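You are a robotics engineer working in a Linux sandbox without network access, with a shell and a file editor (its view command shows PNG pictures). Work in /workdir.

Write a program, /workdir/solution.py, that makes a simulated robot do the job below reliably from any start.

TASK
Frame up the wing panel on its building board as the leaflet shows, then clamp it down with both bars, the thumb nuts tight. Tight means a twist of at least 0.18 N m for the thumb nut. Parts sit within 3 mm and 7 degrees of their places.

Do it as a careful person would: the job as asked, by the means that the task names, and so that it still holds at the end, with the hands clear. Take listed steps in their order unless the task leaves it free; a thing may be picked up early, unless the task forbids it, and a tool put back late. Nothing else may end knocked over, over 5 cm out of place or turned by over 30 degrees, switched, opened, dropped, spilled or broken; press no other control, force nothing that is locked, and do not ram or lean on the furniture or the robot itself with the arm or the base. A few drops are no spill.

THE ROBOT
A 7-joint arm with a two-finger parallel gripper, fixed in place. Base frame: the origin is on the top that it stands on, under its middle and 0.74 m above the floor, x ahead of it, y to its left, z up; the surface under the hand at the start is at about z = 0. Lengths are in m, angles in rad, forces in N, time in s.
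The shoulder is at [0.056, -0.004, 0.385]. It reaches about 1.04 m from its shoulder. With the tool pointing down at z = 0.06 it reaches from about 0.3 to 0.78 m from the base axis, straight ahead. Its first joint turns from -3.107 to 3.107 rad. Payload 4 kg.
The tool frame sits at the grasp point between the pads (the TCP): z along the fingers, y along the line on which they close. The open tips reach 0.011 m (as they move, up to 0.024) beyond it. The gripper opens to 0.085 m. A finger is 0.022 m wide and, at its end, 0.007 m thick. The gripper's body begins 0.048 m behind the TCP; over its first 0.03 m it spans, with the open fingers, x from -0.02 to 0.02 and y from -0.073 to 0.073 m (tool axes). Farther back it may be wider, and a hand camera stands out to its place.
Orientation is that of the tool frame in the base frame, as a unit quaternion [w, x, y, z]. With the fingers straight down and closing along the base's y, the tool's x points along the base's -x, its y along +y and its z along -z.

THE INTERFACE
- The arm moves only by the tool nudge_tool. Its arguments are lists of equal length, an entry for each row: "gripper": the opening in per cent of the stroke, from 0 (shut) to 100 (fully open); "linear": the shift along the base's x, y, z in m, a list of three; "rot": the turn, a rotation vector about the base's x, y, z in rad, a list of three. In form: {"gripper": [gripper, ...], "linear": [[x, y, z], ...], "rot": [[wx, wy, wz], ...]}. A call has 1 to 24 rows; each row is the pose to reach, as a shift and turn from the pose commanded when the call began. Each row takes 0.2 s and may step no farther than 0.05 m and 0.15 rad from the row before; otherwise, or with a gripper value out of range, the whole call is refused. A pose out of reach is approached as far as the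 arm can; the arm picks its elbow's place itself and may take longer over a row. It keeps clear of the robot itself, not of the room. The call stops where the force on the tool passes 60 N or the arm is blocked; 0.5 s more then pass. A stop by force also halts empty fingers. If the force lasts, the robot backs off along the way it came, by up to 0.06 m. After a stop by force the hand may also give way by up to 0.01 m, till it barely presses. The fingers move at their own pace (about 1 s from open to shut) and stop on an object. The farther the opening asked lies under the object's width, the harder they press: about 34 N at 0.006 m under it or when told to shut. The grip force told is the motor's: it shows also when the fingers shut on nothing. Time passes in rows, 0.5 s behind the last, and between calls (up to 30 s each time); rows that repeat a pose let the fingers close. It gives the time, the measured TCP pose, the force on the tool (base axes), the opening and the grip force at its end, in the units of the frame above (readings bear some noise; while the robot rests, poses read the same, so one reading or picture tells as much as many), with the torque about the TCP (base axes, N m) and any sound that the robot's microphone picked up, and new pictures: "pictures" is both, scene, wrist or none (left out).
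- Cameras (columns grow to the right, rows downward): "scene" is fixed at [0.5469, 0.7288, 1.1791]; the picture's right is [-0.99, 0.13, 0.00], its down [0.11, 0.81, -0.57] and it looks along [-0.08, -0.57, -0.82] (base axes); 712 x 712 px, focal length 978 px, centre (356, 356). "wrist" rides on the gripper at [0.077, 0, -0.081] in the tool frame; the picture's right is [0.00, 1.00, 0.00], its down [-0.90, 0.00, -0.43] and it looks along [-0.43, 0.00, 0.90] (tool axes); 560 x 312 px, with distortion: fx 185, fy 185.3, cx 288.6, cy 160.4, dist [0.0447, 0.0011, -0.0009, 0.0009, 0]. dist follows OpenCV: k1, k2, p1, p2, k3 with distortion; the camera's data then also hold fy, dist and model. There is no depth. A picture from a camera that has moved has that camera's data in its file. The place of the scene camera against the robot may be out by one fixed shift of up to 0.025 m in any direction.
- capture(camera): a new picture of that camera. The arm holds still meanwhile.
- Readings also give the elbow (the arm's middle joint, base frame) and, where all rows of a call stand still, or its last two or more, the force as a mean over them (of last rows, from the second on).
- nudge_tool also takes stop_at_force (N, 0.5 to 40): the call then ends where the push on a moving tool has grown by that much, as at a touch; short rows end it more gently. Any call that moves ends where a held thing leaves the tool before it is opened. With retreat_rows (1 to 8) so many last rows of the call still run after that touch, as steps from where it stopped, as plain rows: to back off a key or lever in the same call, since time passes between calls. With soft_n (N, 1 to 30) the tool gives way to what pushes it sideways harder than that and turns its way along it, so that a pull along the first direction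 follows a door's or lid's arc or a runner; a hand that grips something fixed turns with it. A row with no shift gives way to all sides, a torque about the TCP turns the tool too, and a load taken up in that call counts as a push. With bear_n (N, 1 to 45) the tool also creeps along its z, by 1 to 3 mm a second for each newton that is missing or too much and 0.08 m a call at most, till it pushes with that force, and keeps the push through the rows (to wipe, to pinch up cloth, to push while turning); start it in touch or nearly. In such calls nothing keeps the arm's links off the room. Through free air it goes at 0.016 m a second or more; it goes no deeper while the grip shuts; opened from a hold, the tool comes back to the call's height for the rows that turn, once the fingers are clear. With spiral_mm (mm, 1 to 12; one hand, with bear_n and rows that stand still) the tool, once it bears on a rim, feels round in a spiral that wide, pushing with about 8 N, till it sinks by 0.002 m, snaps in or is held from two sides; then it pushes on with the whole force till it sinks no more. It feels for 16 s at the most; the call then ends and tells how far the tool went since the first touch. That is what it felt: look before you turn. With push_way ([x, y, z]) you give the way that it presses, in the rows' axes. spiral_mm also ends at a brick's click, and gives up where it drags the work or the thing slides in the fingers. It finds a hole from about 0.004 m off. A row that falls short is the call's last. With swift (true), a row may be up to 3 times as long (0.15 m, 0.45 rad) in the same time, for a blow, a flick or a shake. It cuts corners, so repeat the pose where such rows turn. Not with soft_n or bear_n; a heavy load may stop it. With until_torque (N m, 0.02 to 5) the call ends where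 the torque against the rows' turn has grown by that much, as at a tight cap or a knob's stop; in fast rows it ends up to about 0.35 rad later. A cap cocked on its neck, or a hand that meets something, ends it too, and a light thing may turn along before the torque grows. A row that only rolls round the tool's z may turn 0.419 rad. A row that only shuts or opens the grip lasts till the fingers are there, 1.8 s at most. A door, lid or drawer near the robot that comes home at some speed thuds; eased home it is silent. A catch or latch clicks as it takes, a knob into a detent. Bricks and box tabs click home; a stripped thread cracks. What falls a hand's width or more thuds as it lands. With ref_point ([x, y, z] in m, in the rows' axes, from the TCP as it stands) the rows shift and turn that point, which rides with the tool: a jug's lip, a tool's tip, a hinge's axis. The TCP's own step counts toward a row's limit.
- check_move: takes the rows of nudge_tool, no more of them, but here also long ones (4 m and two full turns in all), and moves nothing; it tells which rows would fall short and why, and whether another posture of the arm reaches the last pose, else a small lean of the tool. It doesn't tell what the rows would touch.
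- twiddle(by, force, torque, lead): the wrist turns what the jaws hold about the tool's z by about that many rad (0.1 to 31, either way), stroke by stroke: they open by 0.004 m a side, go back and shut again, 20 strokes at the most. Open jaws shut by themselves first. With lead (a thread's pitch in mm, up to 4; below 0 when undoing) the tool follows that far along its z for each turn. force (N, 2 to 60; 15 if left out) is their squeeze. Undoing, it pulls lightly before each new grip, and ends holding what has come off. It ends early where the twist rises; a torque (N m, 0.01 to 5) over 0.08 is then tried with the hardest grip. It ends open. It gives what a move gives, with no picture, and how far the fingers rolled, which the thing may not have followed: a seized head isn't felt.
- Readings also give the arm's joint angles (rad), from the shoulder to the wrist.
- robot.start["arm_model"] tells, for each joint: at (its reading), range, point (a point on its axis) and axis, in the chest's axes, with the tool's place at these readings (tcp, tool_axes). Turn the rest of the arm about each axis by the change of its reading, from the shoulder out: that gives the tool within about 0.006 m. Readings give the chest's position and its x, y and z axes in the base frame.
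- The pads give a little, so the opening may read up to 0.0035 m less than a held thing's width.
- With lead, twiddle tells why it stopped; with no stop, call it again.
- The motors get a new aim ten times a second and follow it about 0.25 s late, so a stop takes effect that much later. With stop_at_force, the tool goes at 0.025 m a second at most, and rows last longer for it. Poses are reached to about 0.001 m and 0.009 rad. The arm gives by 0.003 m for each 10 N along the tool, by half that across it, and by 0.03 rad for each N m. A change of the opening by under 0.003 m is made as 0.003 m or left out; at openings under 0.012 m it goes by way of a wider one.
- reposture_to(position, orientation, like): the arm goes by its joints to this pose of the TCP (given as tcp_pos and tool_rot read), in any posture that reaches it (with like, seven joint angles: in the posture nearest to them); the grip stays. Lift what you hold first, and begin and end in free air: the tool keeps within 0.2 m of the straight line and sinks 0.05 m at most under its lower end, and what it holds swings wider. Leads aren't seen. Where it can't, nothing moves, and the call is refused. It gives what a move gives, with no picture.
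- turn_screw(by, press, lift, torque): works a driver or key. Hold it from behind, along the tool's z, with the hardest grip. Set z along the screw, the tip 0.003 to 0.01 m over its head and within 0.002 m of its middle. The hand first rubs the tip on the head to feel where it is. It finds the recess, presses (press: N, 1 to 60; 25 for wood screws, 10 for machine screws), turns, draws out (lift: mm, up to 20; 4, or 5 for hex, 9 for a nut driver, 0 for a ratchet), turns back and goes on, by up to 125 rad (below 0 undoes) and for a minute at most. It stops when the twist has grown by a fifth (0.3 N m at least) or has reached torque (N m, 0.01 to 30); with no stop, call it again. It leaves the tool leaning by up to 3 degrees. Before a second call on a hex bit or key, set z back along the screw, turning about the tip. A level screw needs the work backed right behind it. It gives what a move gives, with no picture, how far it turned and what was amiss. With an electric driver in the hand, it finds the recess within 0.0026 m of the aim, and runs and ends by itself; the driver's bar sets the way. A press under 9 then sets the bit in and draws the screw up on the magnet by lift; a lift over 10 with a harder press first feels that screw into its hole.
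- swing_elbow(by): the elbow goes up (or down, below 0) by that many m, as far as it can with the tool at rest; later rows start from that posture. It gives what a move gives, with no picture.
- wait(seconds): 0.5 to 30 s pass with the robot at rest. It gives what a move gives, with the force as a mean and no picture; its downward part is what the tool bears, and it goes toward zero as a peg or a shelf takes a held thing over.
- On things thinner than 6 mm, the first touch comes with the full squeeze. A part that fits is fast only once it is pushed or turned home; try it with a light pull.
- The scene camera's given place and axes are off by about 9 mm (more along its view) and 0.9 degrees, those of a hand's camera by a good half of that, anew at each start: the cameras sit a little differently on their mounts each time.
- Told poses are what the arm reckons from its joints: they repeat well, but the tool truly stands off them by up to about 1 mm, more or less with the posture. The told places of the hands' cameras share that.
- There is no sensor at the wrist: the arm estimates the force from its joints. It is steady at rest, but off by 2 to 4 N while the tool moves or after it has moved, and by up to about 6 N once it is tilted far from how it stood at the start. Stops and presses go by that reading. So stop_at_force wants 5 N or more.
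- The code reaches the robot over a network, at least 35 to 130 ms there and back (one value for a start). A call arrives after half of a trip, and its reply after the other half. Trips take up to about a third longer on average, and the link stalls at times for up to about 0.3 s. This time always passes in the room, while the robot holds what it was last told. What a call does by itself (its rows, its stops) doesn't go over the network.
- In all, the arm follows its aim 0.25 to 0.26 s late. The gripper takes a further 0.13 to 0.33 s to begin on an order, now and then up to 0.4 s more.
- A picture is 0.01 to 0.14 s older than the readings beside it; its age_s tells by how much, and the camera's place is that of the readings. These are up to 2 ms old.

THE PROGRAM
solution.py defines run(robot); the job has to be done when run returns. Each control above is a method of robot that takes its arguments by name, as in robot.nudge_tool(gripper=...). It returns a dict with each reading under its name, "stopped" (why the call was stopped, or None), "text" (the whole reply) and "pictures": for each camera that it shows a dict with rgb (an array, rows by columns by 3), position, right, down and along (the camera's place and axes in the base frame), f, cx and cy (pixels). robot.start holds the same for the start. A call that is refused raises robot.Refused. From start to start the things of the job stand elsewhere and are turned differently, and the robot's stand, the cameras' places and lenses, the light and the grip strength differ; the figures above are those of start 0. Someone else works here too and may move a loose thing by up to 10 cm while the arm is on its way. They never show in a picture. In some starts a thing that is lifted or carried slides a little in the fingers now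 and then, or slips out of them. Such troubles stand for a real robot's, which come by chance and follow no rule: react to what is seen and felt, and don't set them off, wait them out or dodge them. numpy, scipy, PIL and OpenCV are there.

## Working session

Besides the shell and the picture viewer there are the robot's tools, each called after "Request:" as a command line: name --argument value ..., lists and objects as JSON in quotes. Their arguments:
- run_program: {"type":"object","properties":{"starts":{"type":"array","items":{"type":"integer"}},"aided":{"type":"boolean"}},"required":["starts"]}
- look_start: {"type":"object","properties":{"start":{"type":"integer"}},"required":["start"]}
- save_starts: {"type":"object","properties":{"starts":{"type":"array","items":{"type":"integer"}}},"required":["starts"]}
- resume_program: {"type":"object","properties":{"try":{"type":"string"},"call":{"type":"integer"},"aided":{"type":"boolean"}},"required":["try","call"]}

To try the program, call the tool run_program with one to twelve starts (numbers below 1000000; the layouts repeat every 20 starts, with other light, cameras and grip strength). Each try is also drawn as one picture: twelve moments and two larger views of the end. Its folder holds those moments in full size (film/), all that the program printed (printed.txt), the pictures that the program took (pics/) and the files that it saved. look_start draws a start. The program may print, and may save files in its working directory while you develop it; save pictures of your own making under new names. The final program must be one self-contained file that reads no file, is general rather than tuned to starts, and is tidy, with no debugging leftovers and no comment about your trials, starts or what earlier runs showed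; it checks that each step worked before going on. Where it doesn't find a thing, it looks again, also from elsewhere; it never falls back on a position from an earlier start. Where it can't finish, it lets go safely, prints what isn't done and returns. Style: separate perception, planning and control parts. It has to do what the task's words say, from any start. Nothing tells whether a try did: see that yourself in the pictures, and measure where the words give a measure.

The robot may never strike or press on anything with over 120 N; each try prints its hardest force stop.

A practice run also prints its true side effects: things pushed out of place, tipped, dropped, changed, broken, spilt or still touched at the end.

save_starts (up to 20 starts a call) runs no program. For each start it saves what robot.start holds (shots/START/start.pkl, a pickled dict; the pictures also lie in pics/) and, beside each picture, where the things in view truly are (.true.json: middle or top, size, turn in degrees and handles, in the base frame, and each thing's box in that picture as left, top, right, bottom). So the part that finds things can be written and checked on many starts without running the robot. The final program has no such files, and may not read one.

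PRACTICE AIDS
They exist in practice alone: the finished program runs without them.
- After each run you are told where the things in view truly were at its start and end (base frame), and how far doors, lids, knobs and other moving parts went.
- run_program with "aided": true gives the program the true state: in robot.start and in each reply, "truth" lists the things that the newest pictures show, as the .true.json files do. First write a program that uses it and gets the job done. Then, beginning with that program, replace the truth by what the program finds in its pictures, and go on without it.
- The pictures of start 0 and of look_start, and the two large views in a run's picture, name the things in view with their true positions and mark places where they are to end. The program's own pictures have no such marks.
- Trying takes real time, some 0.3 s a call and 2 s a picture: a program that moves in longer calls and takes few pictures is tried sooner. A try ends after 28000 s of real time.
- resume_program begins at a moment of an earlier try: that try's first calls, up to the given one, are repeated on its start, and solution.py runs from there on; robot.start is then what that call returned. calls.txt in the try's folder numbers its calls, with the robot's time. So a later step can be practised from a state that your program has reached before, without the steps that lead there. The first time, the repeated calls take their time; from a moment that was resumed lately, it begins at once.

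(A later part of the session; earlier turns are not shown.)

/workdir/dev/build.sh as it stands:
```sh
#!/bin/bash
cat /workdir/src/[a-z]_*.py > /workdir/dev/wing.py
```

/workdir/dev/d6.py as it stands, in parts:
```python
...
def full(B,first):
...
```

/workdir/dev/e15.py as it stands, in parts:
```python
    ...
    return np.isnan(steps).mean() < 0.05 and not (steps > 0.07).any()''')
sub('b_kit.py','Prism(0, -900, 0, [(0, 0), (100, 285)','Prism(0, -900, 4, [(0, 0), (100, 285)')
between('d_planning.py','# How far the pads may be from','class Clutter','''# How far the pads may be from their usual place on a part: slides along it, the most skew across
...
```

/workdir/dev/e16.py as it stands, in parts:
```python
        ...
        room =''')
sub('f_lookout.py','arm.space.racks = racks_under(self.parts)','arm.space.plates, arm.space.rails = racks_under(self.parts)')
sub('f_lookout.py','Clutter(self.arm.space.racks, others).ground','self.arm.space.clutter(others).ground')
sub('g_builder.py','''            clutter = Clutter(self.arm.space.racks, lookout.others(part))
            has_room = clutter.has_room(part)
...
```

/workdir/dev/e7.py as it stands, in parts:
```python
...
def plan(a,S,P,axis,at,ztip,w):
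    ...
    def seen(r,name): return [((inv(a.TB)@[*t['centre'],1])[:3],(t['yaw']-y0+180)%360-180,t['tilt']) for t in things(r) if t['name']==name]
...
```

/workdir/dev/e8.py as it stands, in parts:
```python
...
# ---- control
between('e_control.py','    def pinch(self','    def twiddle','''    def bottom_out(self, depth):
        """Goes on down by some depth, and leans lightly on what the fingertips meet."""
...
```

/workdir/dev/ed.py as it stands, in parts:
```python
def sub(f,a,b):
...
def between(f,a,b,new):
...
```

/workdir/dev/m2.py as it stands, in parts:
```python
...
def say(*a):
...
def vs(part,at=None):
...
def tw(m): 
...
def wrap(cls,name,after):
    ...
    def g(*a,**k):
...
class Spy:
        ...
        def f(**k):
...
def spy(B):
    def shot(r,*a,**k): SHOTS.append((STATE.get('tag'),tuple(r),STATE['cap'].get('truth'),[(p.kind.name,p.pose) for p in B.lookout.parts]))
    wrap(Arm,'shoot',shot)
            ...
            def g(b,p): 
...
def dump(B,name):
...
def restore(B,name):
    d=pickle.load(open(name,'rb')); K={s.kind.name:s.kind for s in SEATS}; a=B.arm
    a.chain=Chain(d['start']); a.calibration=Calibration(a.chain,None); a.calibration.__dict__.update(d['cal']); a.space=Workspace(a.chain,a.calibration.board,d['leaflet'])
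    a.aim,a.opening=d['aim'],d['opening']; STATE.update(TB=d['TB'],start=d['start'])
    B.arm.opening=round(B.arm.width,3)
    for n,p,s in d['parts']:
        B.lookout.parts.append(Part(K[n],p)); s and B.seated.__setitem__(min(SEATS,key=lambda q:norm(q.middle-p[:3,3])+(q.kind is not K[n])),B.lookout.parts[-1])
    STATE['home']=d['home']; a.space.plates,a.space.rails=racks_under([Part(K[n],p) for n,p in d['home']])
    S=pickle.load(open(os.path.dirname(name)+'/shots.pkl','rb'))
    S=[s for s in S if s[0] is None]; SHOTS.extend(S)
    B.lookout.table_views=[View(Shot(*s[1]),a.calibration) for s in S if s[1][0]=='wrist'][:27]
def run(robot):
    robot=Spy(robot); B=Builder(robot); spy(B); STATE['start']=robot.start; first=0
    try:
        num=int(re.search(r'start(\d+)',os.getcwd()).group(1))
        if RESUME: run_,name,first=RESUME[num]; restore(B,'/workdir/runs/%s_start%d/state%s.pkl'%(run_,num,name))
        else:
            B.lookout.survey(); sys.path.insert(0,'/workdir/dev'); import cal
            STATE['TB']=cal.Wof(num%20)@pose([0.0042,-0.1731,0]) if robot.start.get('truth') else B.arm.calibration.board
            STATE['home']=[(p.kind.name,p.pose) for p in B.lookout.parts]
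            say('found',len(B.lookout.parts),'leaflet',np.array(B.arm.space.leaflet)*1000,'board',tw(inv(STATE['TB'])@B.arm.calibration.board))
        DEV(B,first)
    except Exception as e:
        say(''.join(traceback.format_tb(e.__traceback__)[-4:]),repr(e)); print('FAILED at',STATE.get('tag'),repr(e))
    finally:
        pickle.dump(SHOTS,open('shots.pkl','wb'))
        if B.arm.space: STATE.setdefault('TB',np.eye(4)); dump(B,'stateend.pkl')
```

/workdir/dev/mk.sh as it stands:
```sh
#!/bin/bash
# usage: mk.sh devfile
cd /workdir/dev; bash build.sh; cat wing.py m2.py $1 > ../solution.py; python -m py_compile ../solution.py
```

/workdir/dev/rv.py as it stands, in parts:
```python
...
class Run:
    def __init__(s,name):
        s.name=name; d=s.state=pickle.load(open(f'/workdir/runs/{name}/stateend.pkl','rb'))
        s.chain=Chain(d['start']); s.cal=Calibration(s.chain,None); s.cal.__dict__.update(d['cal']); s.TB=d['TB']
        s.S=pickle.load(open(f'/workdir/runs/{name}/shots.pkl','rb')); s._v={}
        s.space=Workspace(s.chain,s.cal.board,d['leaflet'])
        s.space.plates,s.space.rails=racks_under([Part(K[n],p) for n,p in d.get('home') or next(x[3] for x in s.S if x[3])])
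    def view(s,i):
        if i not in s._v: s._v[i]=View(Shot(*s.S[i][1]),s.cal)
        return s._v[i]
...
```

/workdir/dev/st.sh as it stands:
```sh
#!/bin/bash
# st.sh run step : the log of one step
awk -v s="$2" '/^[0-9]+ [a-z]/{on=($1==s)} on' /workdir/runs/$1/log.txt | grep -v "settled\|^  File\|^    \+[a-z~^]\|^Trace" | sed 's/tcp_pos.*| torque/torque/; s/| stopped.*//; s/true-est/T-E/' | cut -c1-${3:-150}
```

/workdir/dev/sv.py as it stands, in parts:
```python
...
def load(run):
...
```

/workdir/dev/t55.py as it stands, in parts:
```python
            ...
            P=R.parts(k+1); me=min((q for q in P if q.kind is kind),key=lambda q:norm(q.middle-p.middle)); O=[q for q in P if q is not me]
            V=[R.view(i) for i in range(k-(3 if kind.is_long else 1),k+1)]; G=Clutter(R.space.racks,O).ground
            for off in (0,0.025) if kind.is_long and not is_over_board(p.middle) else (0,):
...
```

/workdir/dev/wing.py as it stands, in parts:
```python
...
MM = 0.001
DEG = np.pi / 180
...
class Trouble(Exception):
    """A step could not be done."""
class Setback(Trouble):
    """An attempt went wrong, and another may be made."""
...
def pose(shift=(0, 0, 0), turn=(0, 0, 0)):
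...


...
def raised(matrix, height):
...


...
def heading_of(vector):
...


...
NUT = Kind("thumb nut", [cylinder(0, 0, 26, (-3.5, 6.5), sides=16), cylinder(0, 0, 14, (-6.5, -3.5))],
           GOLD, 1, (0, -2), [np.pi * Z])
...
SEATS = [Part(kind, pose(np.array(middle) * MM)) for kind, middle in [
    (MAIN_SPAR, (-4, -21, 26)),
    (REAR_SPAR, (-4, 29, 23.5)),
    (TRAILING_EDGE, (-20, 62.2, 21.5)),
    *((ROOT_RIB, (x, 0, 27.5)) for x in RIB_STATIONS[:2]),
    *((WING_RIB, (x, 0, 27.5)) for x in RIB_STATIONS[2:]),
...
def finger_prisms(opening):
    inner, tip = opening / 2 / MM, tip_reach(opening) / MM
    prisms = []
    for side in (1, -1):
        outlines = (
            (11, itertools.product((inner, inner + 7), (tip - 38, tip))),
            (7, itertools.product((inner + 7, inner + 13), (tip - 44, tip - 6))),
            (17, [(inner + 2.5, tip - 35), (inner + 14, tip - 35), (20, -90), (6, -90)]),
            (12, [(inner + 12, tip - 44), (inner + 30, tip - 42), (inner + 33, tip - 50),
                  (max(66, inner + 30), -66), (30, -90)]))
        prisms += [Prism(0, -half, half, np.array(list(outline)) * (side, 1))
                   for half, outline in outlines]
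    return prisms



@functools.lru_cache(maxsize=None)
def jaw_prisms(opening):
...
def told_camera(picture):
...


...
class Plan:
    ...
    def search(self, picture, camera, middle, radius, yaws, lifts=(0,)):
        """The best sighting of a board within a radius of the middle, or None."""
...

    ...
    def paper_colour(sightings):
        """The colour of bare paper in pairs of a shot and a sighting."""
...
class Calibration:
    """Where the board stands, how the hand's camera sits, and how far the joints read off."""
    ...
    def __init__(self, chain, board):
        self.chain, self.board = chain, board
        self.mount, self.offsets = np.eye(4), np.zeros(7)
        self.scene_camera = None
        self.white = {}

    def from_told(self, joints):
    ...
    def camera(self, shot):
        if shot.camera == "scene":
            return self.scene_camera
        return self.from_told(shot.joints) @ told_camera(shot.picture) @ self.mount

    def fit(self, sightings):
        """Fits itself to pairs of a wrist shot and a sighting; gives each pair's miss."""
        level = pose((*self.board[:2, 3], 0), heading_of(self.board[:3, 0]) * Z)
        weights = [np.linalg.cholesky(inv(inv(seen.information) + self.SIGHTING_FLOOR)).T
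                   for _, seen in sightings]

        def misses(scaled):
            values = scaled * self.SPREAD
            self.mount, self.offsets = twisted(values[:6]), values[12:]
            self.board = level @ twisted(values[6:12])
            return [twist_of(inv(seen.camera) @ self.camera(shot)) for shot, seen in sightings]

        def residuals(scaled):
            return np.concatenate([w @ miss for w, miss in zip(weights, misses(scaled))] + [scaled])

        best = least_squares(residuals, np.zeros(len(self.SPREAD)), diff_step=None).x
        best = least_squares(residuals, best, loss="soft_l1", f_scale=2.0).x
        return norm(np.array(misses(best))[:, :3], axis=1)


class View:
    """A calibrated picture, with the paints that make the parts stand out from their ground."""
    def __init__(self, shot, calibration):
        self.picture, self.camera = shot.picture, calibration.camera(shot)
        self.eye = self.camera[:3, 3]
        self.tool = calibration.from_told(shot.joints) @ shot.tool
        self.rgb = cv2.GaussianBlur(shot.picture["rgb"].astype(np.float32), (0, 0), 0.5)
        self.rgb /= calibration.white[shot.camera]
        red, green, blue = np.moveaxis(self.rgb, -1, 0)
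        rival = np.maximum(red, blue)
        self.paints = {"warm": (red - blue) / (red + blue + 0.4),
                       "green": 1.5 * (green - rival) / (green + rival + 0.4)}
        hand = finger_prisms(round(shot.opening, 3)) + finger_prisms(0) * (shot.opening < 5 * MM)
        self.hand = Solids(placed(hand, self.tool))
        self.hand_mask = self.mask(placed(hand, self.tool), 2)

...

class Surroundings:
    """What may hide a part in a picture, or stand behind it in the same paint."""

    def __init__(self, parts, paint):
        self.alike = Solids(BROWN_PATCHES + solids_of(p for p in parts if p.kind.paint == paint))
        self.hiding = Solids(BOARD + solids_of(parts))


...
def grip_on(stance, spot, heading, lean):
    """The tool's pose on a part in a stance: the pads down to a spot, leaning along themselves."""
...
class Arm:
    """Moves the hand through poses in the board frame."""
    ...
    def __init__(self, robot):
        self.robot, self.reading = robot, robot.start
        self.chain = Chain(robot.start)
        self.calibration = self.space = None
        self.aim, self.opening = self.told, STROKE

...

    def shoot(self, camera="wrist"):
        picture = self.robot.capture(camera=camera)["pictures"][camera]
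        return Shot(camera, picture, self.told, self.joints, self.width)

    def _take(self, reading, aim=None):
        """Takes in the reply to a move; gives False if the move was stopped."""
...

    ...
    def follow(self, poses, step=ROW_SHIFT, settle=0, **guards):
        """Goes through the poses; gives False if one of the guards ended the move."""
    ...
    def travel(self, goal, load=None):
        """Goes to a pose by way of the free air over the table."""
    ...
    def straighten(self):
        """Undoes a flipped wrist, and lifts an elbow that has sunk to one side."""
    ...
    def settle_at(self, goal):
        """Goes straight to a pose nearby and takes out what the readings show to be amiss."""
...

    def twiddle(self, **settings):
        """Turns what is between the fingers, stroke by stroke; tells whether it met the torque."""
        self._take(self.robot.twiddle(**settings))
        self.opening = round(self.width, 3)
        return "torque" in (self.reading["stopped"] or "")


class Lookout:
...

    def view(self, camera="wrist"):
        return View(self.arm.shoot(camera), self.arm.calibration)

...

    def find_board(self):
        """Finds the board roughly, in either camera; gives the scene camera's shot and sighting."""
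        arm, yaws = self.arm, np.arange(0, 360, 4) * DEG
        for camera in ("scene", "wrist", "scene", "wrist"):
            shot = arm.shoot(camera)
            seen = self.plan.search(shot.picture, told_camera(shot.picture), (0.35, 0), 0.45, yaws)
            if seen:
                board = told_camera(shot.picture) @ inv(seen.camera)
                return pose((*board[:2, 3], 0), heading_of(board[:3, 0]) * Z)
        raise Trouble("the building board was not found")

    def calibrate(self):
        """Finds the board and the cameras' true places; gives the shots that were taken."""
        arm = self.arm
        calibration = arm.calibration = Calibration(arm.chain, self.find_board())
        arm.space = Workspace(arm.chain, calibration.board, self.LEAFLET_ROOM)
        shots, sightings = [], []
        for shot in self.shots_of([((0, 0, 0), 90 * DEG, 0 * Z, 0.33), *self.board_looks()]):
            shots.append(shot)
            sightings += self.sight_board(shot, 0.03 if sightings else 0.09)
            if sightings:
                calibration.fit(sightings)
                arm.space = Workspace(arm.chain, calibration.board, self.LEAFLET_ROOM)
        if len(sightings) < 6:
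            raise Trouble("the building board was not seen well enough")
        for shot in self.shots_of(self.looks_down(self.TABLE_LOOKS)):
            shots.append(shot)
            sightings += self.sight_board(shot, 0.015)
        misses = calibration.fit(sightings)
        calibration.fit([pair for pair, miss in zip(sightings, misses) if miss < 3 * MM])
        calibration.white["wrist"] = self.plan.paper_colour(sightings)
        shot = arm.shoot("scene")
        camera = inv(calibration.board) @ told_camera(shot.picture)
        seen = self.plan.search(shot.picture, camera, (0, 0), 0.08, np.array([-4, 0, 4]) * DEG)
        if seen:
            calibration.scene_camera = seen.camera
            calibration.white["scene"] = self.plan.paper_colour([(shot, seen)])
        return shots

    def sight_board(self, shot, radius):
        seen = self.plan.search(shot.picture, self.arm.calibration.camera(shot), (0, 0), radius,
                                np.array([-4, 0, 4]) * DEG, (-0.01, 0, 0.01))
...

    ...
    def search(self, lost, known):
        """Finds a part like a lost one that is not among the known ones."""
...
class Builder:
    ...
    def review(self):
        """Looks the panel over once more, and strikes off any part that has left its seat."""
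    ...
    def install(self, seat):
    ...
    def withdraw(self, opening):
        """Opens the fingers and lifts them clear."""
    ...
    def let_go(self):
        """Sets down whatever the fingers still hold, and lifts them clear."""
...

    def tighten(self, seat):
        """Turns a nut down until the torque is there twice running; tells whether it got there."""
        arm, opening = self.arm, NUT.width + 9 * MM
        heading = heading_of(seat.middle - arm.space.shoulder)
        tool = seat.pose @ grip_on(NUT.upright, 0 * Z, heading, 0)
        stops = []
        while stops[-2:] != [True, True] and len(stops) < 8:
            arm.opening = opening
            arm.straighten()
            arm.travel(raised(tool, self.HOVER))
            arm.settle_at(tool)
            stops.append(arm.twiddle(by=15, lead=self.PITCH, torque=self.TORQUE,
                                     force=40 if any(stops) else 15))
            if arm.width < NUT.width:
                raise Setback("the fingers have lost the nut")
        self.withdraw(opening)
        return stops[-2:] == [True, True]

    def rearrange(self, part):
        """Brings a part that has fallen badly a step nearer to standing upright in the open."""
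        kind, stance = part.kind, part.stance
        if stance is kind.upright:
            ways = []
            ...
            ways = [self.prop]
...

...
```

```bash
cd /workdir/dev; ./st.sh 030_start7 0 150 | grep -v "touch\|CLEARING\|fit pick" | head -70
```

```text
0 leading edge call 62 t 97.9
   UPRIGHT
   grasp [-20.3 151.4 15.8] [4.0 -0.0 18.2 -180.0 -0.0 -0.0 13.0 0.0]
   shut 6.0
   fit locate #40 0.96 186 [-259.8 -151.2 3.4 90.0 0.0 0.0] stance 3 T-E [-0.4 0.3 -0.4] yaw -0.0 tilt 90.0
   grasp [-259.8 -151.2 3.4] [0.0 20.2 -0.0 -180.0 -0.0 0.0 21.5 0.0]
   shut 10.4
   WAY lay_out
   fit locate #46 0.89 208 [-260.0 -136.6 3.0 105.6 0.0 0.0] stance 3 T-E [-0.2 0.7 -0.0] yaw -0.0 tilt 107.0
   grasp [-260.0 -136.6 3.0] [0.0 22.3 -0.0 -180.0 12.6 0.0 14.8 25.0]
   shut 10.4
   WAY lay_out
   fit locate #52 0.95 219 [-258.8 -135.0 3.6 90.0 0.1 0.1] stance 3 T-E [0.6 0.1 -0.6] yaw -0.1 tilt 90.0
   grasp [-258.8 -135.0 3.6] [0.0 20.2 -0.0 -179.9 -0.0 0.0 21.5 0.0]
   shut 10.4
   WAY lay_out
   fit locate #58 0.92 213 [-260.2 -136.9 3.1 105.6 0.1 0.1] stance 3 T-E [0.0 -0.0 -0.1] yaw -0.1 tilt 107.0
   grasp [-260.2 -136.9 3.1] [0.0 22.3 -0.0 -179.9 12.6 0.0 14.8 25.0]
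   shut 10.4
   WAY lay_out
   fit locate #64 1.00 228 [-261.2 -136.0 3.5 90.0 0.1 0.1] stance 3 T-E [-0.0 0.1 -0.5] yaw -0.1 tilt 90.0
   grasp [-261.2 -136.0 3.5] [0.0 20.2 -0.0 -179.9 -0.0 0.0 21.5 0.0]
   shut 10.4
   WAY lay_out
   fit locate #70 0.93 214 [-260.1 -136.4 2.8 90.0 0.1 0.1] stance 3 T-E [-0.1 0.5 0.2] yaw -0.2 tilt 107.0
   grasp [-260.1 -136.4 2.8] [0.0 20.4 -0.0 -179.8 -0.0 0.0 21.5 0.0]
   shut 11.2
   WAY lay_out
   fit locate #76 0.87 200 [-261.2 -134.7 3.5 0.1 -143.4 -108.8] stance 3 T-E [-0.0 -0.2 -0.5] yaw -0.0 tilt 107.0
   grasp [-261.2 -134.7 3.5] [-0.0 22.3 -0.0 -180.0 -12.6 -0.0 21.8 25.0]
   shut 6.4
   WAY prop
   fit locate #82 0.67 101 [-75.8 -81.1 17.1 0.0 -0.0 179.9] stance 0 T-E [0.6 -6.8 -14.1] yaw 0.1 tilt 121.0
   UPRIGHT
   grasp [-75.8 -81.1 17.1] [4.0 0.0 18.2 179.9 0.0 0.0 17.0 0.0]
   shut 0.0
   DROPPED the fingers did not shut on the part call 237
   fit locate #88 0.70 107 [-76.1 -81.2 17.0 0.0 0.0 179.9] stance 0 T-E [0.9 -6.7 -14.0] yaw 0.1 tilt 121.0
   UPRIGHT
   grasp [-76.1 -81.2 17.0] [4.0 0.0 18.2 179.9 -0.0 0.0 17.0 0.0]
   shut 0.0
   DROPPED the fingers did not shut on the part call 256
   fit locate #94 0.77 117 [-75.8 -81.2 16.8 0.0 -0.0 179.9] stance 0 T-E [0.6 -6.7 -13.8] yaw 0.1 tilt 121.0
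   fit locate #102 0.98 153 [-75.0 -88.8 3.6 -0.1 127.2 -127.2] stance 1 T-E [-0.2 0.9 -0.6] yaw -0.1 tilt 121.0
   SEARCH [-75.0 -88.8 3.6 -0.1 127.2 -127.2]
   grasp [-75.0 -88.8 3.6] [156.0 -20.2 0.0 -179.9 -0.0 0.0 21.5 132.0]
   shut 11.2
   WAY prop
   fit locate #108 0.63 97 [-76.4 -83.6 15.1 -0.4 163.9 72.6] stance 3 T-E [0.2 -8.3 -12.1] yaw -1.0 tilt 107.0
   fit locate #116 1.00 103 [-76.0 -91.5 3.1 1.3 126.7 126.7] stance 3 T-E [-0.2 -0.4 -0.1] yaw 0.2 tilt 107.0
   SEARCH [-76.0 -91.5 3.1 1.3 126.7 126.7]
   grasp [-76.0 -91.5 3.1] [156.0 20.2 -0.0 178.8 0.0 0.0 21.5 156.0]
   shut 11.2
   WAY prop
   fit locate #122 0.88 120 [75.9 -81.6 16.8 0.5 -126.9 126.9] stance 1 T-E [-0.1 0.7 -1.8] yaw 0.2 tilt 107.0
   grasp [75.9 -81.6 16.8] [4.2 -24.2 -0.5 -178.5 -8.7 -19.5 21.4 55.0]
   shut 0.0
   DROPPED the fingers did not shut on the part call 361
   WAY prop
   fit locate #128 0.50 64 [65.5 -79.3 20.2 0.1 -180.0 0.0] stance 2 T-E [10.3 -8.6 -17.2] yaw -0.1 tilt 92.0
   fit locate #136 0.96 106 [75.7 -87.6 3.3 0.0 127.3 127.3] stance 3 T-E [0.1 -0.3 -0.3] yaw 0.0 tilt 92.0
   SEARCH [75.7 -87.6 3.3 0.0 127.3 127.3]
   DRAG balks 1
   WAY drag
 GAVEUP Trouble('the leading edge is stuck where the fingers cannot get at it')
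```

```bash
cd /workdir; sed -n '1,150p' src/c_perception.py; awk 'length>100' dev/wing.py | wc -l; awk 'length>104' dev/wing.py
```

```text
# ======================================================================================
# Perception
# ======================================================================================

# A picture with the readings beside it: the tool's told pose, the joint angles and the opening.
Shot = namedtuple("Shot", "camera picture tool joints opening")


def told_camera(picture):
    return pose_from_axes(picture["position"], [picture[key] for key in ("right", "down", "along")])


def project(picture, camera, points):
    """The pixels of points, and which of them are within the picture."""
    local = (points - camera[:3, 3]) @ camera[:3, :3]
    x, y = np.moveaxis(local[..., :2] / np.maximum(local[..., 2:], 1e-3), -1, 0)
    k1, k2, p1, p2, k3 = picture.get("dist", np.zeros(5))
    r2 = np.minimum(x * x + y * y, 9.0)
    radial = 1 + r2 * (k1 + r2 * (k2 + r2 * k3))
    column = picture["cx"] + picture["f"] * (x * radial + 2 * p1 * x * y + p2 * (r2 + 2 * x * x))
    row = picture["cy"] + picture.get("fy", picture["f"]) * (
        y * radial + p1 * (r2 + 2 * y * y) + 2 * p2 * x * y)
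    height, width = picture["rgb"].shape[:2]
    within = (local[..., 2] > 0.02) & (column > 3) & (column < width - 4)
    return np.stack([column, row], axis=-1), within & (row > 3) & (row < height - 4)


def sample(image, pixels):
    return ndimage.map_coordinates(image, [pixels[..., 1], pixels[..., 0]], order=1, mode="nearest")


def ground_grid(middle, half_size, step):
    xs, ys = (centre + np.arange(-half, half, step) for centre, half in zip(middle, half_size))
    return np.stack(np.broadcast_arrays(xs[None, :], ys[:, None], 0.0), axis=-1)


def rectify(image, pixels):
    return cv2.remap(image, pixels.astype(np.float32), None, cv2.INTER_LINEAR)


def peaks(profiles, offsets):
    """The place and height of each profile's top, and whether that lies clear of the ends."""
    rows = np.arange(len(profiles))
    best = profiles.argmax(axis=1)
    inner = np.clip(best, 1, len(offsets) - 2)
    before, top, after = (profiles[rows, inner + k] for k in (-1, 0, 1))
    shift = np.clip(0.5 * (before - after) / (before - 2 * top + after - 1e-12), -1, 1)
    return offsets[inner] + shift * (offsets[1] - offsets[0]), top, best == inner


def jacobian(function):
    """The derivative of a function of a small twist."""
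    here = function(np.zeros(6))
    return np.stack([(function(1e-6 * axis) - here) / 1e-6 for axis in np.eye(6)], axis=-1)


def robust_step(slopes, misses, scale, noise, prior_miss, prior_spread):
    """The step that best removes the misses, with outliers discounted, and its information."""
    step = np.zeros(slopes.shape[1])
    for _ in range(8):
        weights = 1 / (1 + ((misses - slopes @ step) / scale) ** 2) ** 2 / noise ** 2
        information = slopes.T @ (slopes * weights[:, None]) + np.diag(prior_spread ** -2.0)
        step = np.linalg.solve(information,
                               slopes.T @ (weights * misses) + prior_miss / prior_spread ** 2)
    return step, information


class Plan:
    """Finds the building board in a picture by what is printed on it."""

    Sighting = namedtuple("Sighting", "camera information matches")
    STEP = 3 * MM

    def __init__(self):
        marks = [(x, y, 1, 0, width) for x, width in RIB_LINES for y in range(-47, 48, 4)
                 if all(abs(y - line) > 4 for line, _ in SPAN_LINES)]
        marks += [(x, y, 0, 1, width) for y, width in SPAN_LINES for x in range(-183, 152, 4)
                  if abs(x - RIB_STATIONS).min() > 5 and min(abs(x - s) for s in POST_STATIONS) > 8]
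        marks = np.array(marks, float)
        self.points = np.insert(marks[:, :2], 2, BOARD_TOP, axis=1) * MM
        self.across = np.insert(marks[:, 2:4], 2, 0, axis=1)
        self.half_widths = marks[:, 4] * MM / 2
        self.template, self.template_corner = self._draw()

    def _draw(self):
        """The board from above, as warmth and lightness."""
        corner = np.array([BOARD_X[0], BOARD_Y[0]]) - 9
        image = np.zeros((BOARD_Y[1] + 9 - corner[1], BOARD_X[1] + 9 - corner[0], 2), np.float32)

        def fill(xs, ys, look):
            (left, top), (right, bottom) = np.round(np.c_[xs, ys] - corner).astype(int)
            image[top:bottom, left:right] = look

        image[:] = -0.05, 0.55
        fill(BOARD_X, BOARD_Y, (0.45, 0.55))
        inset = np.array([BOARD_RIM, -BOARD_RIM])
        fill(BOARD_X + inset, BOARD_Y + inset, (0, 1))
        for y, width in SPAN_LINES:
            fill((-197, 157), (y - width / 2, y + width / 2), (-0.13, 0.85))
        for x, width in RIB_LINES:
            fill((x - width / 2, x + width / 2), (-51, 51), (0.4 if x < -130 else -0.3, 0.45))
        for block in JIG_BLOCKS:
            low, high = block.corners.min(axis=0) / MM, block.corners.max(axis=0) / MM
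            fill((low[0], high[0]), (low[1], high[1]), (-0.35, 0.6))
        shrink = MM / self.STEP
        small = cv2.resize(image, None, fx=shrink, fy=shrink, interpolation=cv2.INTER_AREA)
        return self._sharpened(small), (corner + 0.5 / shrink) * MM

    @staticmethod
    def _sharpened(image):
        band = cv2.GaussianBlur(image, (0, 0), 1.0) - cv2.GaussianBlur(image, (0, 0), 5.0)
        return band * np.float32([1, 0.25])

    def _guesses(self, picture, camera, middle, radius, yaws, lifts):
        """The best matching camera poses, for a board turned by any of the yaws."""
        rgb = cv2.GaussianBlur(picture["rgb"].astype(np.float32), (0, 0), 0.8)
        light = rgb.mean(axis=2)
        looks = np.dstack([(rgb[..., 0] - rgb[..., 2]) / (rgb[..., 0] + rgb[..., 2] + 40),
                           light / np.percentile(light, 98)]).astype(np.float32)
        grid = ground_grid((0, 0), (radius + 0.23, radius + 0.11), self.STEP) + BOARD_TOP * MM * Z
        guesses = []
        for yaw, lift in itertools.product(yaws, lifts):
            frame = pose((*middle, lift), yaw * Z)
            pixels, _ = project(picture, inv(frame) @ camera, grid)
            scores = cv2.matchTemplate(self._sharpened(rectify(looks, pixels)), self.template,
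                                       cv2.TM_CCORR)
            _, score, _, (column, row) = cv2.minMaxLoc(scores)
            board = frame @ pose((*(grid[row, column, :2] - self.template_corner), 0))
            guesses.append((score, inv(board) @ camera))
        return [guess for _, guess in sorted(guesses, key=lambda entry: -entry[0])[:4]]

    def _measure(self, picture, camera, reach):
        """Which marks are seen, where, and the picture's direction across each."""
        red = picture["rgb"][..., 0] / np.float32(255)
        along = np.cross(self.across, Z)
        pixels, within = project(picture, camera, self.points)
        zoom = norm(project(picture, camera, self.points + MM * self.across)[0] - pixels, axis=1)
        offsets = np.linspace(-reach, reach, 41)

        def shade(place):
            line = self.points[:, None] + self.across[:, None] * (place[:, None] + offsets)[..., None]
            return sum(sample(red, project(picture, camera, line + k * MM * along[:, None])[0])
                       for k in (-1.2, 0, 1.2)) / 3

        margin = np.maximum(0.6, 0.8 / np.maximum(zoom, 0.2)) * MM
        sides = np.array([shade(side * (self.half_widths + margin))
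                          - shade(side * (self.half_widths - margin)) for side in (1, -1)])
        depth = ndimage.gaussian_filter1d(sides.sum(axis=0), 0.4 * MM / np.ptp(offsets[:2]), axis=1)
        place, _, clear = peaks(depth, offsets)
        weak, strong = np.sort(sides[:, np.arange(len(depth)), depth.argmax(axis=1)], axis=0)
28
                theirs = (self.corners[near] @ normals.T).min(axis=1) - (corners @ normals.T).max(axis=0)
        return np.clip(3 * (middle * change).sum(axis=1) / (norm(change, axis=1) ** 2 + 0.003), -0.5, 0.5)
    return things.contain(spine, MM / 2).mean() < 0.5 and things.gap(part.kind.prisms, part.pose) < 20 * MM
        """What looks like a lost part, other than the known ones: near its last place, then all over."""
        looks = [(reach, 1), (reach, -1), (-reach, -1), (-reach, 1)] if reach > 0.1 else [(0, 1), (0, -1)]
        if not arm.is_holding or stance is kind.upright and not -4.5 * MM < arm.width - stance.width < 2 * MM:
```

```bash
cd /workdir/dev; cat > e17.py <<'E'
from ed import *
sub('c_perception.py','''# A picture with the readings beside it: the tool's told pose, the joint angles and the opening.
Shot = namedtuple("Shot", "camera picture tool joints opening")''','''# A picture from the hand, with the tool's told pose, the joint angles and the opening beside it.
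Shot = namedtuple("Shot", "picture tool joints opening")''')
sub('c_perception.py','''        self.scene_camera = None
        self.white = {}
''','''        self.white = np.full(3, 255.0)
''')
sub('c_perception.py','''        if shot.camera == "scene":
            return self.scene_camera
''','')
sub('c_perception.py','calibration.white[shot.camera]','calibration.white')
sub('c_perception.py',', diff_step=None','')
sub('c_perception.py',''' > 0



class Surroundings''',''' > 0


class Surroundings''')
sub('b_kit.py','''    return prisms



''','''    return prisms


''')
sub('e_control.py','''        self.calibration = self.space = None
''','''        self.calibration, self.space = Calibration(self.chain, pose()), None
''')
sub('e_control.py','''    def shoot(self, camera="wrist"):
        picture = self.robot.capture(camera=camera)["pictures"][camera]
        return Shot(camera, picture, self.told, self.joints, self.width)
''','''    def capture(self, camera):
        return self.robot.capture(camera=camera)["pictures"][camera]

    def shoot(self):
        return Shot(self.capture("wrist"), self.told, self.joints, self.width)
''')
between('e_control.py','    def twiddle(',None,'''    def twiddle(self, **settings):
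        """Turns what is between the fingers; gives how far, and whether that met the torque."""
        self._take(self.robot.twiddle(**settings))
        self.opening = round(self.width, 3)
        return self.reading["fingers rolled"], "torque" in (self.reading["stopped"] or "")
''')
sub('f_lookout.py','''    def view(self, camera="wrist"):
        return View(self.arm.shoot(camera), self.arm.calibration)''','''    def view(self):
        return View(self.arm.shoot(), self.arm.calibration)''')
between('f_lookout.py','    def find_board','    def calibrate','''    def find_board(self):
        """The board's rough pose in the base frame, from either camera."""
        arm, start, yaws = self.arm, self.arm.tool, np.arange(0, 360, 4) * DEG
        for rise, turn in ((0, 0), (0.08, 45), (0.12, -45)):
            with contextlib.suppress(Setback):
                arm.follow([raised(start, rise) @ pose(turn=turn * DEG * Z)])
            for picture in map(arm.capture, ("scene", "wrist")):
                if seen := self.plan.search(picture, told_camera(picture), (0.35, 0), 0.45, yaws):
                    board = told_camera(picture) @ inv(seen.camera)
                    return pose((*board[:2, 3], 0), heading_of(board[:3, 0]) * Z)
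        raise Trouble("the building board was not found")

''')
sub('f_lookout.py','''        """Finds the board and the cameras' true places; gives the shots that were taken."""
        arm = self.arm
        calibration = arm.calibration = Calibration(arm.chain, self.find_board())
''','''        """Finds the board and the camera's true place; gives the shots that were taken."""
        arm, calibration = self.arm, self.arm.calibration
        calibration.board = self.find_board()
''')
between('f_lookout.py','        calibration.white["wrist"]','    def sight_board','''        calibration.white = self.plan.paper_colour(sightings)
        return shots

''')
between('g_builder.py','    def tighten','    def rearrange','''    def tighten(self, seat):
        """Turns a nut down until it stands still against the torque; tells whether it got there."""
        arm, opening = self.arm, NUT.width + 9 * MM
        heading = heading_of(seat.middle - arm.space.shoulder)
        tool = seat.pose @ grip_on(NUT.upright, 0 * Z, heading, 0)
        stops = 0
        for _ in range(8):
            arm.opening = opening
            arm.straighten()
            arm.travel(raised(tool, self.HOVER))
            arm.settle_at(tool)
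            turned, stopped = arm.twiddle(by=15, lead=self.PITCH, torque=self.TORQUE,
                                          force=40 if stops else 15)
            if arm.width < NUT.width:
                raise Setback("the fingers have lost the nut")
            stops += stopped
            if stops > 3 or stops > 1 and stopped and turned < 1:
                break
        self.withdraw(opening)
        return stops > 1

''')
s=open('rv.py').read()
s=s.replace("s.S=pickle.load(open(f'/workdir/runs/{name}/shots.pkl','rb')); s._v={}","s.S=pickle.load(open(f'/workdir/runs/{name}/shots.pkl','rb')); s._v={}\n        if isinstance(s.cal.white,dict): s.cal.white=s.cal.white['wrist']")
s=s.replace("View(Shot(*s.S[i][1]),s.cal)","View(Shot(*s.S[i][1][1:]),s.cal)"); open('rv.py','w').write(s)
s=open('m2.py').read()
s=s.replace("SHOTS.append((STATE.get('tag'),tuple(r),","SHOTS.append((STATE.get('tag'),('wrist',*r),").replace("View(Shot(*s[1]),a.calibration)","View(Shot(*s[1][1:]),a.calibration)")
open('m2.py','w').write(s)
E
python e17.py; cat > d7.py <<'E'
RESUME=None
def DEV(B,first):
    t0=time.time(); f=Arm._take
    def guard(*a):
        if time.time()-t0>3000: raise RuntimeError('wall clock')
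        return f(*a)
    Arm._take=guard
    for seat in SEATS[first:]:
        try: B.install(seat)
        except (Trouble,B.arm.robot.Refused) as e:
            say(''.join(traceback.format_tb(e.__traceback__)[-3:]),'GAVEUP',repr(e)); print('GAVE UP',STATE['tag'],repr(e)); dump(B,'statefail%d.pkl'%STATE['tag']); B.let_go(); return
    say('20 review'); STATE['tag']=20
    wrap(None,'rest_fit',lambda r,g,*x: say('   review',g.kind.name,'%.2f %d'%(r.support,r.matches),tw(inv(g.pose)@r.part.pose),vs(g)))
    B.review(); print('seated',len(B.seated),'t',B.arm.reading['time_s'])
E
sed -i "s/; sys.path.insert(0,'\/workdir\/dev'); import cal$/; sys.path.insert(0,'\/workdir\/dev'); cal=robot.start.get('truth') and __import__('cal')/" m2.py; grep -n "import cal\|__import__" m2.py; bash mk.sh d7.py; python - <<'E'
import re
print([l for l in open('/workdir/runs/030_start20/log.txt') if 'twiddle' in l][0][:300])
E
python -m pyflakes wing.py 2>/dev/null | head; grep -rn "fingers rolled" ../runs/030_start20/*.txt | head -2; sed -i 's/Clutter(R.space.racks,/R.space.clutter(/' t*.py; python t32.py | cut -c1-150
```

```text
92:            B.lookout.survey(); sys.path.insert(0,'/workdir/dev'); cal=robot.start.get('truth') and __import__('cal')
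   ! twiddle None tcp_pos: [0.5281, 0.0373, 0.073] | force: [1.9, -1.3, -0.4] | mean force: [2.04, -1.38, -0.47] | torque: [0.23, 0.22, -0.01] | width: 0.0383 | fingers rolled: 14.992 | strokes: 6

../runs/030_start20/log.txt:205:   ! twiddle None tcp_pos: [0.5281, 0.0373, 0.073] | force: [1.9, -1.3, -0.4] | mean force: [2.04, -1.38, -0.47] | torque: [0.23, 0.22, -0.01] | width: 0.0383 | fingers rolled: 14.992 | strokes: 6
../runs/030_start20/log.txt:207:   ! twiddle None tcp_pos: [0.5279, 0.0376, 0.0732] | force: [2.1, -0.4, 0.7] | mean force: [2.05, -0.41, 0.76] | torque: [0.12, 0.11, 0.06] | width: 0.0389 | fingers rolled: 14.992 | strokes: 6
023_0 0 0 6c30 0 0 0 0 3 0 0 0 3 5 0 0 3 0 0 0 47c45 2.0s | 4 [-155. -135.] 4 [440. 180.] 0.6s
023_1 0 0 0 0 0 0 0 3 0 0 0 3 5 0 0 3 0 0 0 25 2.1s | 4 [-155. -135.] 4 [440. 180.] 0.4s
023_2 0 0 3c15 0 0 0 0 0 0 0 3 2 3 0 0 0 5 10 0 5 1.8s | 4 [-120. -170.] 4 [-120. -170.] 0.3s
023_3 2 0 3c15 0 0 0 0 3 0 3 8 10 10 5 0 5 0 8 18 0 1.8s | 0  4 [-295. -135.] 0.5s
022_4 0 0 0 0 0 0 0 3 0 0 0 3 5 0 0 3 0 0 5 0 2.2s | 4 [-155. -135.] 4 [440. 180.] 0.6s
022_5 0 0 0 0 0 0 0 0 3 3 0 0 0 0 0 0 0 0 0 0 2.2s | 4 [-155. -135.] 4 [-155. -170.] 0.3s
022_6 0 0 0 0 0 0 0 0 0 0 3 3 2 0 0 0 5 8 0 2 2.0s | 4 [-120. -170.] 4 [-120. -170.] 0.3s
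022_7 2 0 3c15 0 0 0 0 3 0 3 8 10 10 5 0 5 0 7 0 0 2.1s | 0  4 [440. 145.] 0.7s
022_8 2 0 0 0 0 0 0 3 0 3 8 10 10 5 0 5 0 8 25 2 2.6s | 0  4 [440. 145.] 0.6s
019_9 0 0 0 0 0 0 0 3 3 3 3 0 5 0 0 3 0 0 5 0 2.1s | 4 [-155. -170.] 4 [-190. -170.] 0.4s
023_10 0 0 3c15 0 0 0 0 0 0 0 3 0 2 0 0 0 5 10 0 0 1.9s | 4 [-120. -170.] 4 [-120. -170.] 0.3s
023_11 0 0 0 0 0 0 0 3 3 3 3 0 5 0 0 3 0 0 0 0 2.0s | 4 [-155. -170.] 4 [-190. -170.] 0.5s
022_12 0 0 0 0 0 0 0 0 3 3 0 0 3 0 0 0 0 0 0 0 2.1s | 4 [-155. -135.] 4 [-155. -170.] 0.4s
022_13 7 0 0 0 0 0 0 0 0 5 5 8 7 10 0 3 0 5 0 0 2.1s | 0  4 [440. 110.] 0.7s
019_14 0 0 0 0 0 0 0 0 0 0 3 0 2 0 0 0 5 7 0 0 1.8s | 4 [-120. -170.] 4 [-120. -170.] 0.3s
022_15 0 0 0 0 0 0 0 3 0 0 0 2 5 0 0 3 0 0 0 0 2.2s | 4 [-155. -170.] 4 [440. 180.] 0.5s
022_16 2 0 0 0 0 0 0 3 0 3 8 10 10 5 0 5 0 8 0 0 2.3s | 0  4 [440. 180.] 0.7s
019_17 0 0 0 0 0 0 0 0 0 5 10c15 21c30 0 0 0 17 0 0 33 25 2.6s | 4 [  55. -135.] 4 [  55. -170.] 0.3s
019_18 0 0 0 0 0 0 0 3 0 0 0 3 5 0 0 3 0 0 25 0 2.2s | 3 [-120. -135.] 4 [440. 180.] 0.8s
022_19 0 0 3c15 0 0 0 0 3 0 0 0 2 5 0 0 3 0 0 5 0 2.1s | 4 [-155. -135.] 4 [440. 180.] 0.7s
```

```bash
cd /workdir; cat > solution.py <<'E'
def run(robot):
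    r=robot.twiddle(by=0.5,lead=1.0,torque=0.3); print({k:v for k,v in r.items() if k not in('pictures','truth','text')})
E
```

```text
(no output)
```

Request:
run_program --starts '[0]' --aided true

```text
start 0: the program ran to its end; ended at 3 s after 1 calls; force stops 0; side effects: none; picture: runs/031_start0/film.png
truly, at the start (base frame, m): leading edge strip middle [0.496, -0.086, 0.017], turned -135.0 degrees; main spar middle [0.501, -0.114, 0.02], turned -135.0 degrees; rear spar middle [0.517, -0.129, 0.018], turned -135.0 degrees; top stringer middle [0.544, -0.134, 0.016], turned -135.0 degrees; trailing edge strip middle [0.565, -0.155, 0.016], turned -135.0 degrees; root rib middle [0.627, 0.214, 0.018], turned -135.0 degrees; root rib middle [0.589, 0.176, 0.018], turned -135.0 degrees; wing rib middle [0.646, 0.233, 0.018], turned -135.0 degrees; wing rib middle [0.608, 0.195, 0.018], turned -135.0 degrees; wing rib middle [0.57, 0.157, 0.018], turned -135.0 degrees; wing rib middle [0.225, -0.188, 0.018], turned -135.0 degrees; wing rib middle [0.206, -0.207, 0.018], turned -135.0 degrees; wing rib middle [0.187, -0.226, 0.018], turned -135.0 degrees; wing rib middle [0.168, -0.246, 0.018], turned -135.0 degrees; wing rib middle [0.149, -0.265, 0.018], turned -135.0 degrees; wing tip block middle [0.311, -0.3, 0.017], turned -135.0 degrees
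truly, at the end (base frame, m): leading edge strip middle [0.496, -0.086, 0.017], turned -135.0 degrees; main spar middle [0.501, -0.114, 0.02], turned -135.0 degrees; rear spar middle [0.517, -0.129, 0.018], turned -135.0 degrees; top stringer middle [0.544, -0.134, 0.016], turned -135.0 degrees; trailing edge strip middle [0.565, -0.155, 0.016], turned -135.0 degrees; root rib middle [0.627, 0.214, 0.018], turned -135.0 degrees; root rib middle [0.589, 0.176, 0.018], turned -135.0 degrees; wing rib middle [0.646, 0.233, 0.018], turned -135.0 degrees; wing rib middle [0.608, 0.195, 0.018], turned -135.0 degrees; wing rib middle [0.57, 0.157, 0.018], turned -135.0 degrees; wing rib middle [0.225, -0.188, 0.018], turned -135.0 degrees; wing rib middle [0.206, -0.207, 0.018], turned -135.0 degrees; wing rib middle [0.187, -0.226, 0.018], turned -135.0 degrees; wing rib middle [0.168, -0.246, 0.018], turned -135.0 degrees; wing rib middle [0.149, -0.265, 0.018], turned -135.0 degrees; wing tip block middle [0.311, -0.3, 0.017], turned -135.0 degrees
{'stopped': 'the jaws are shut, and hold nothing', 'time_s': 3.3, 'tcp_pos': [0.3204, -0.288, 0.3126], 'tool_rot': [0.0, 0.0, 1.0, 0.001], 'force': [-0.1, -0.3, 0.4], 'mean force': [-0.15, -0.12, 0.32], 'torque': [0.02, -0.01, -0.01], 'width': 0.0, 'grasp_force': 25.3, 'joint angles': [-0.782, 0.291, 0.075, 1.834, -0.026, 1.018, -2.274], 'elbow': [0.1418, -0.0889, 0.788], 'chest position': [-0.0001, 0.0, 0.3849], 'chest axes': [[1.0, 0.0, 0.0], [0.0, 1.0, 0.0], [0.0, 0.0, 1.0]], 'fingers rolled': 0.0, 'strokes': 0}
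```

```bash
cd /workdir/dev; bash mk.sh d7.py; cp -r ../src src032
```

```text
(no output)
```

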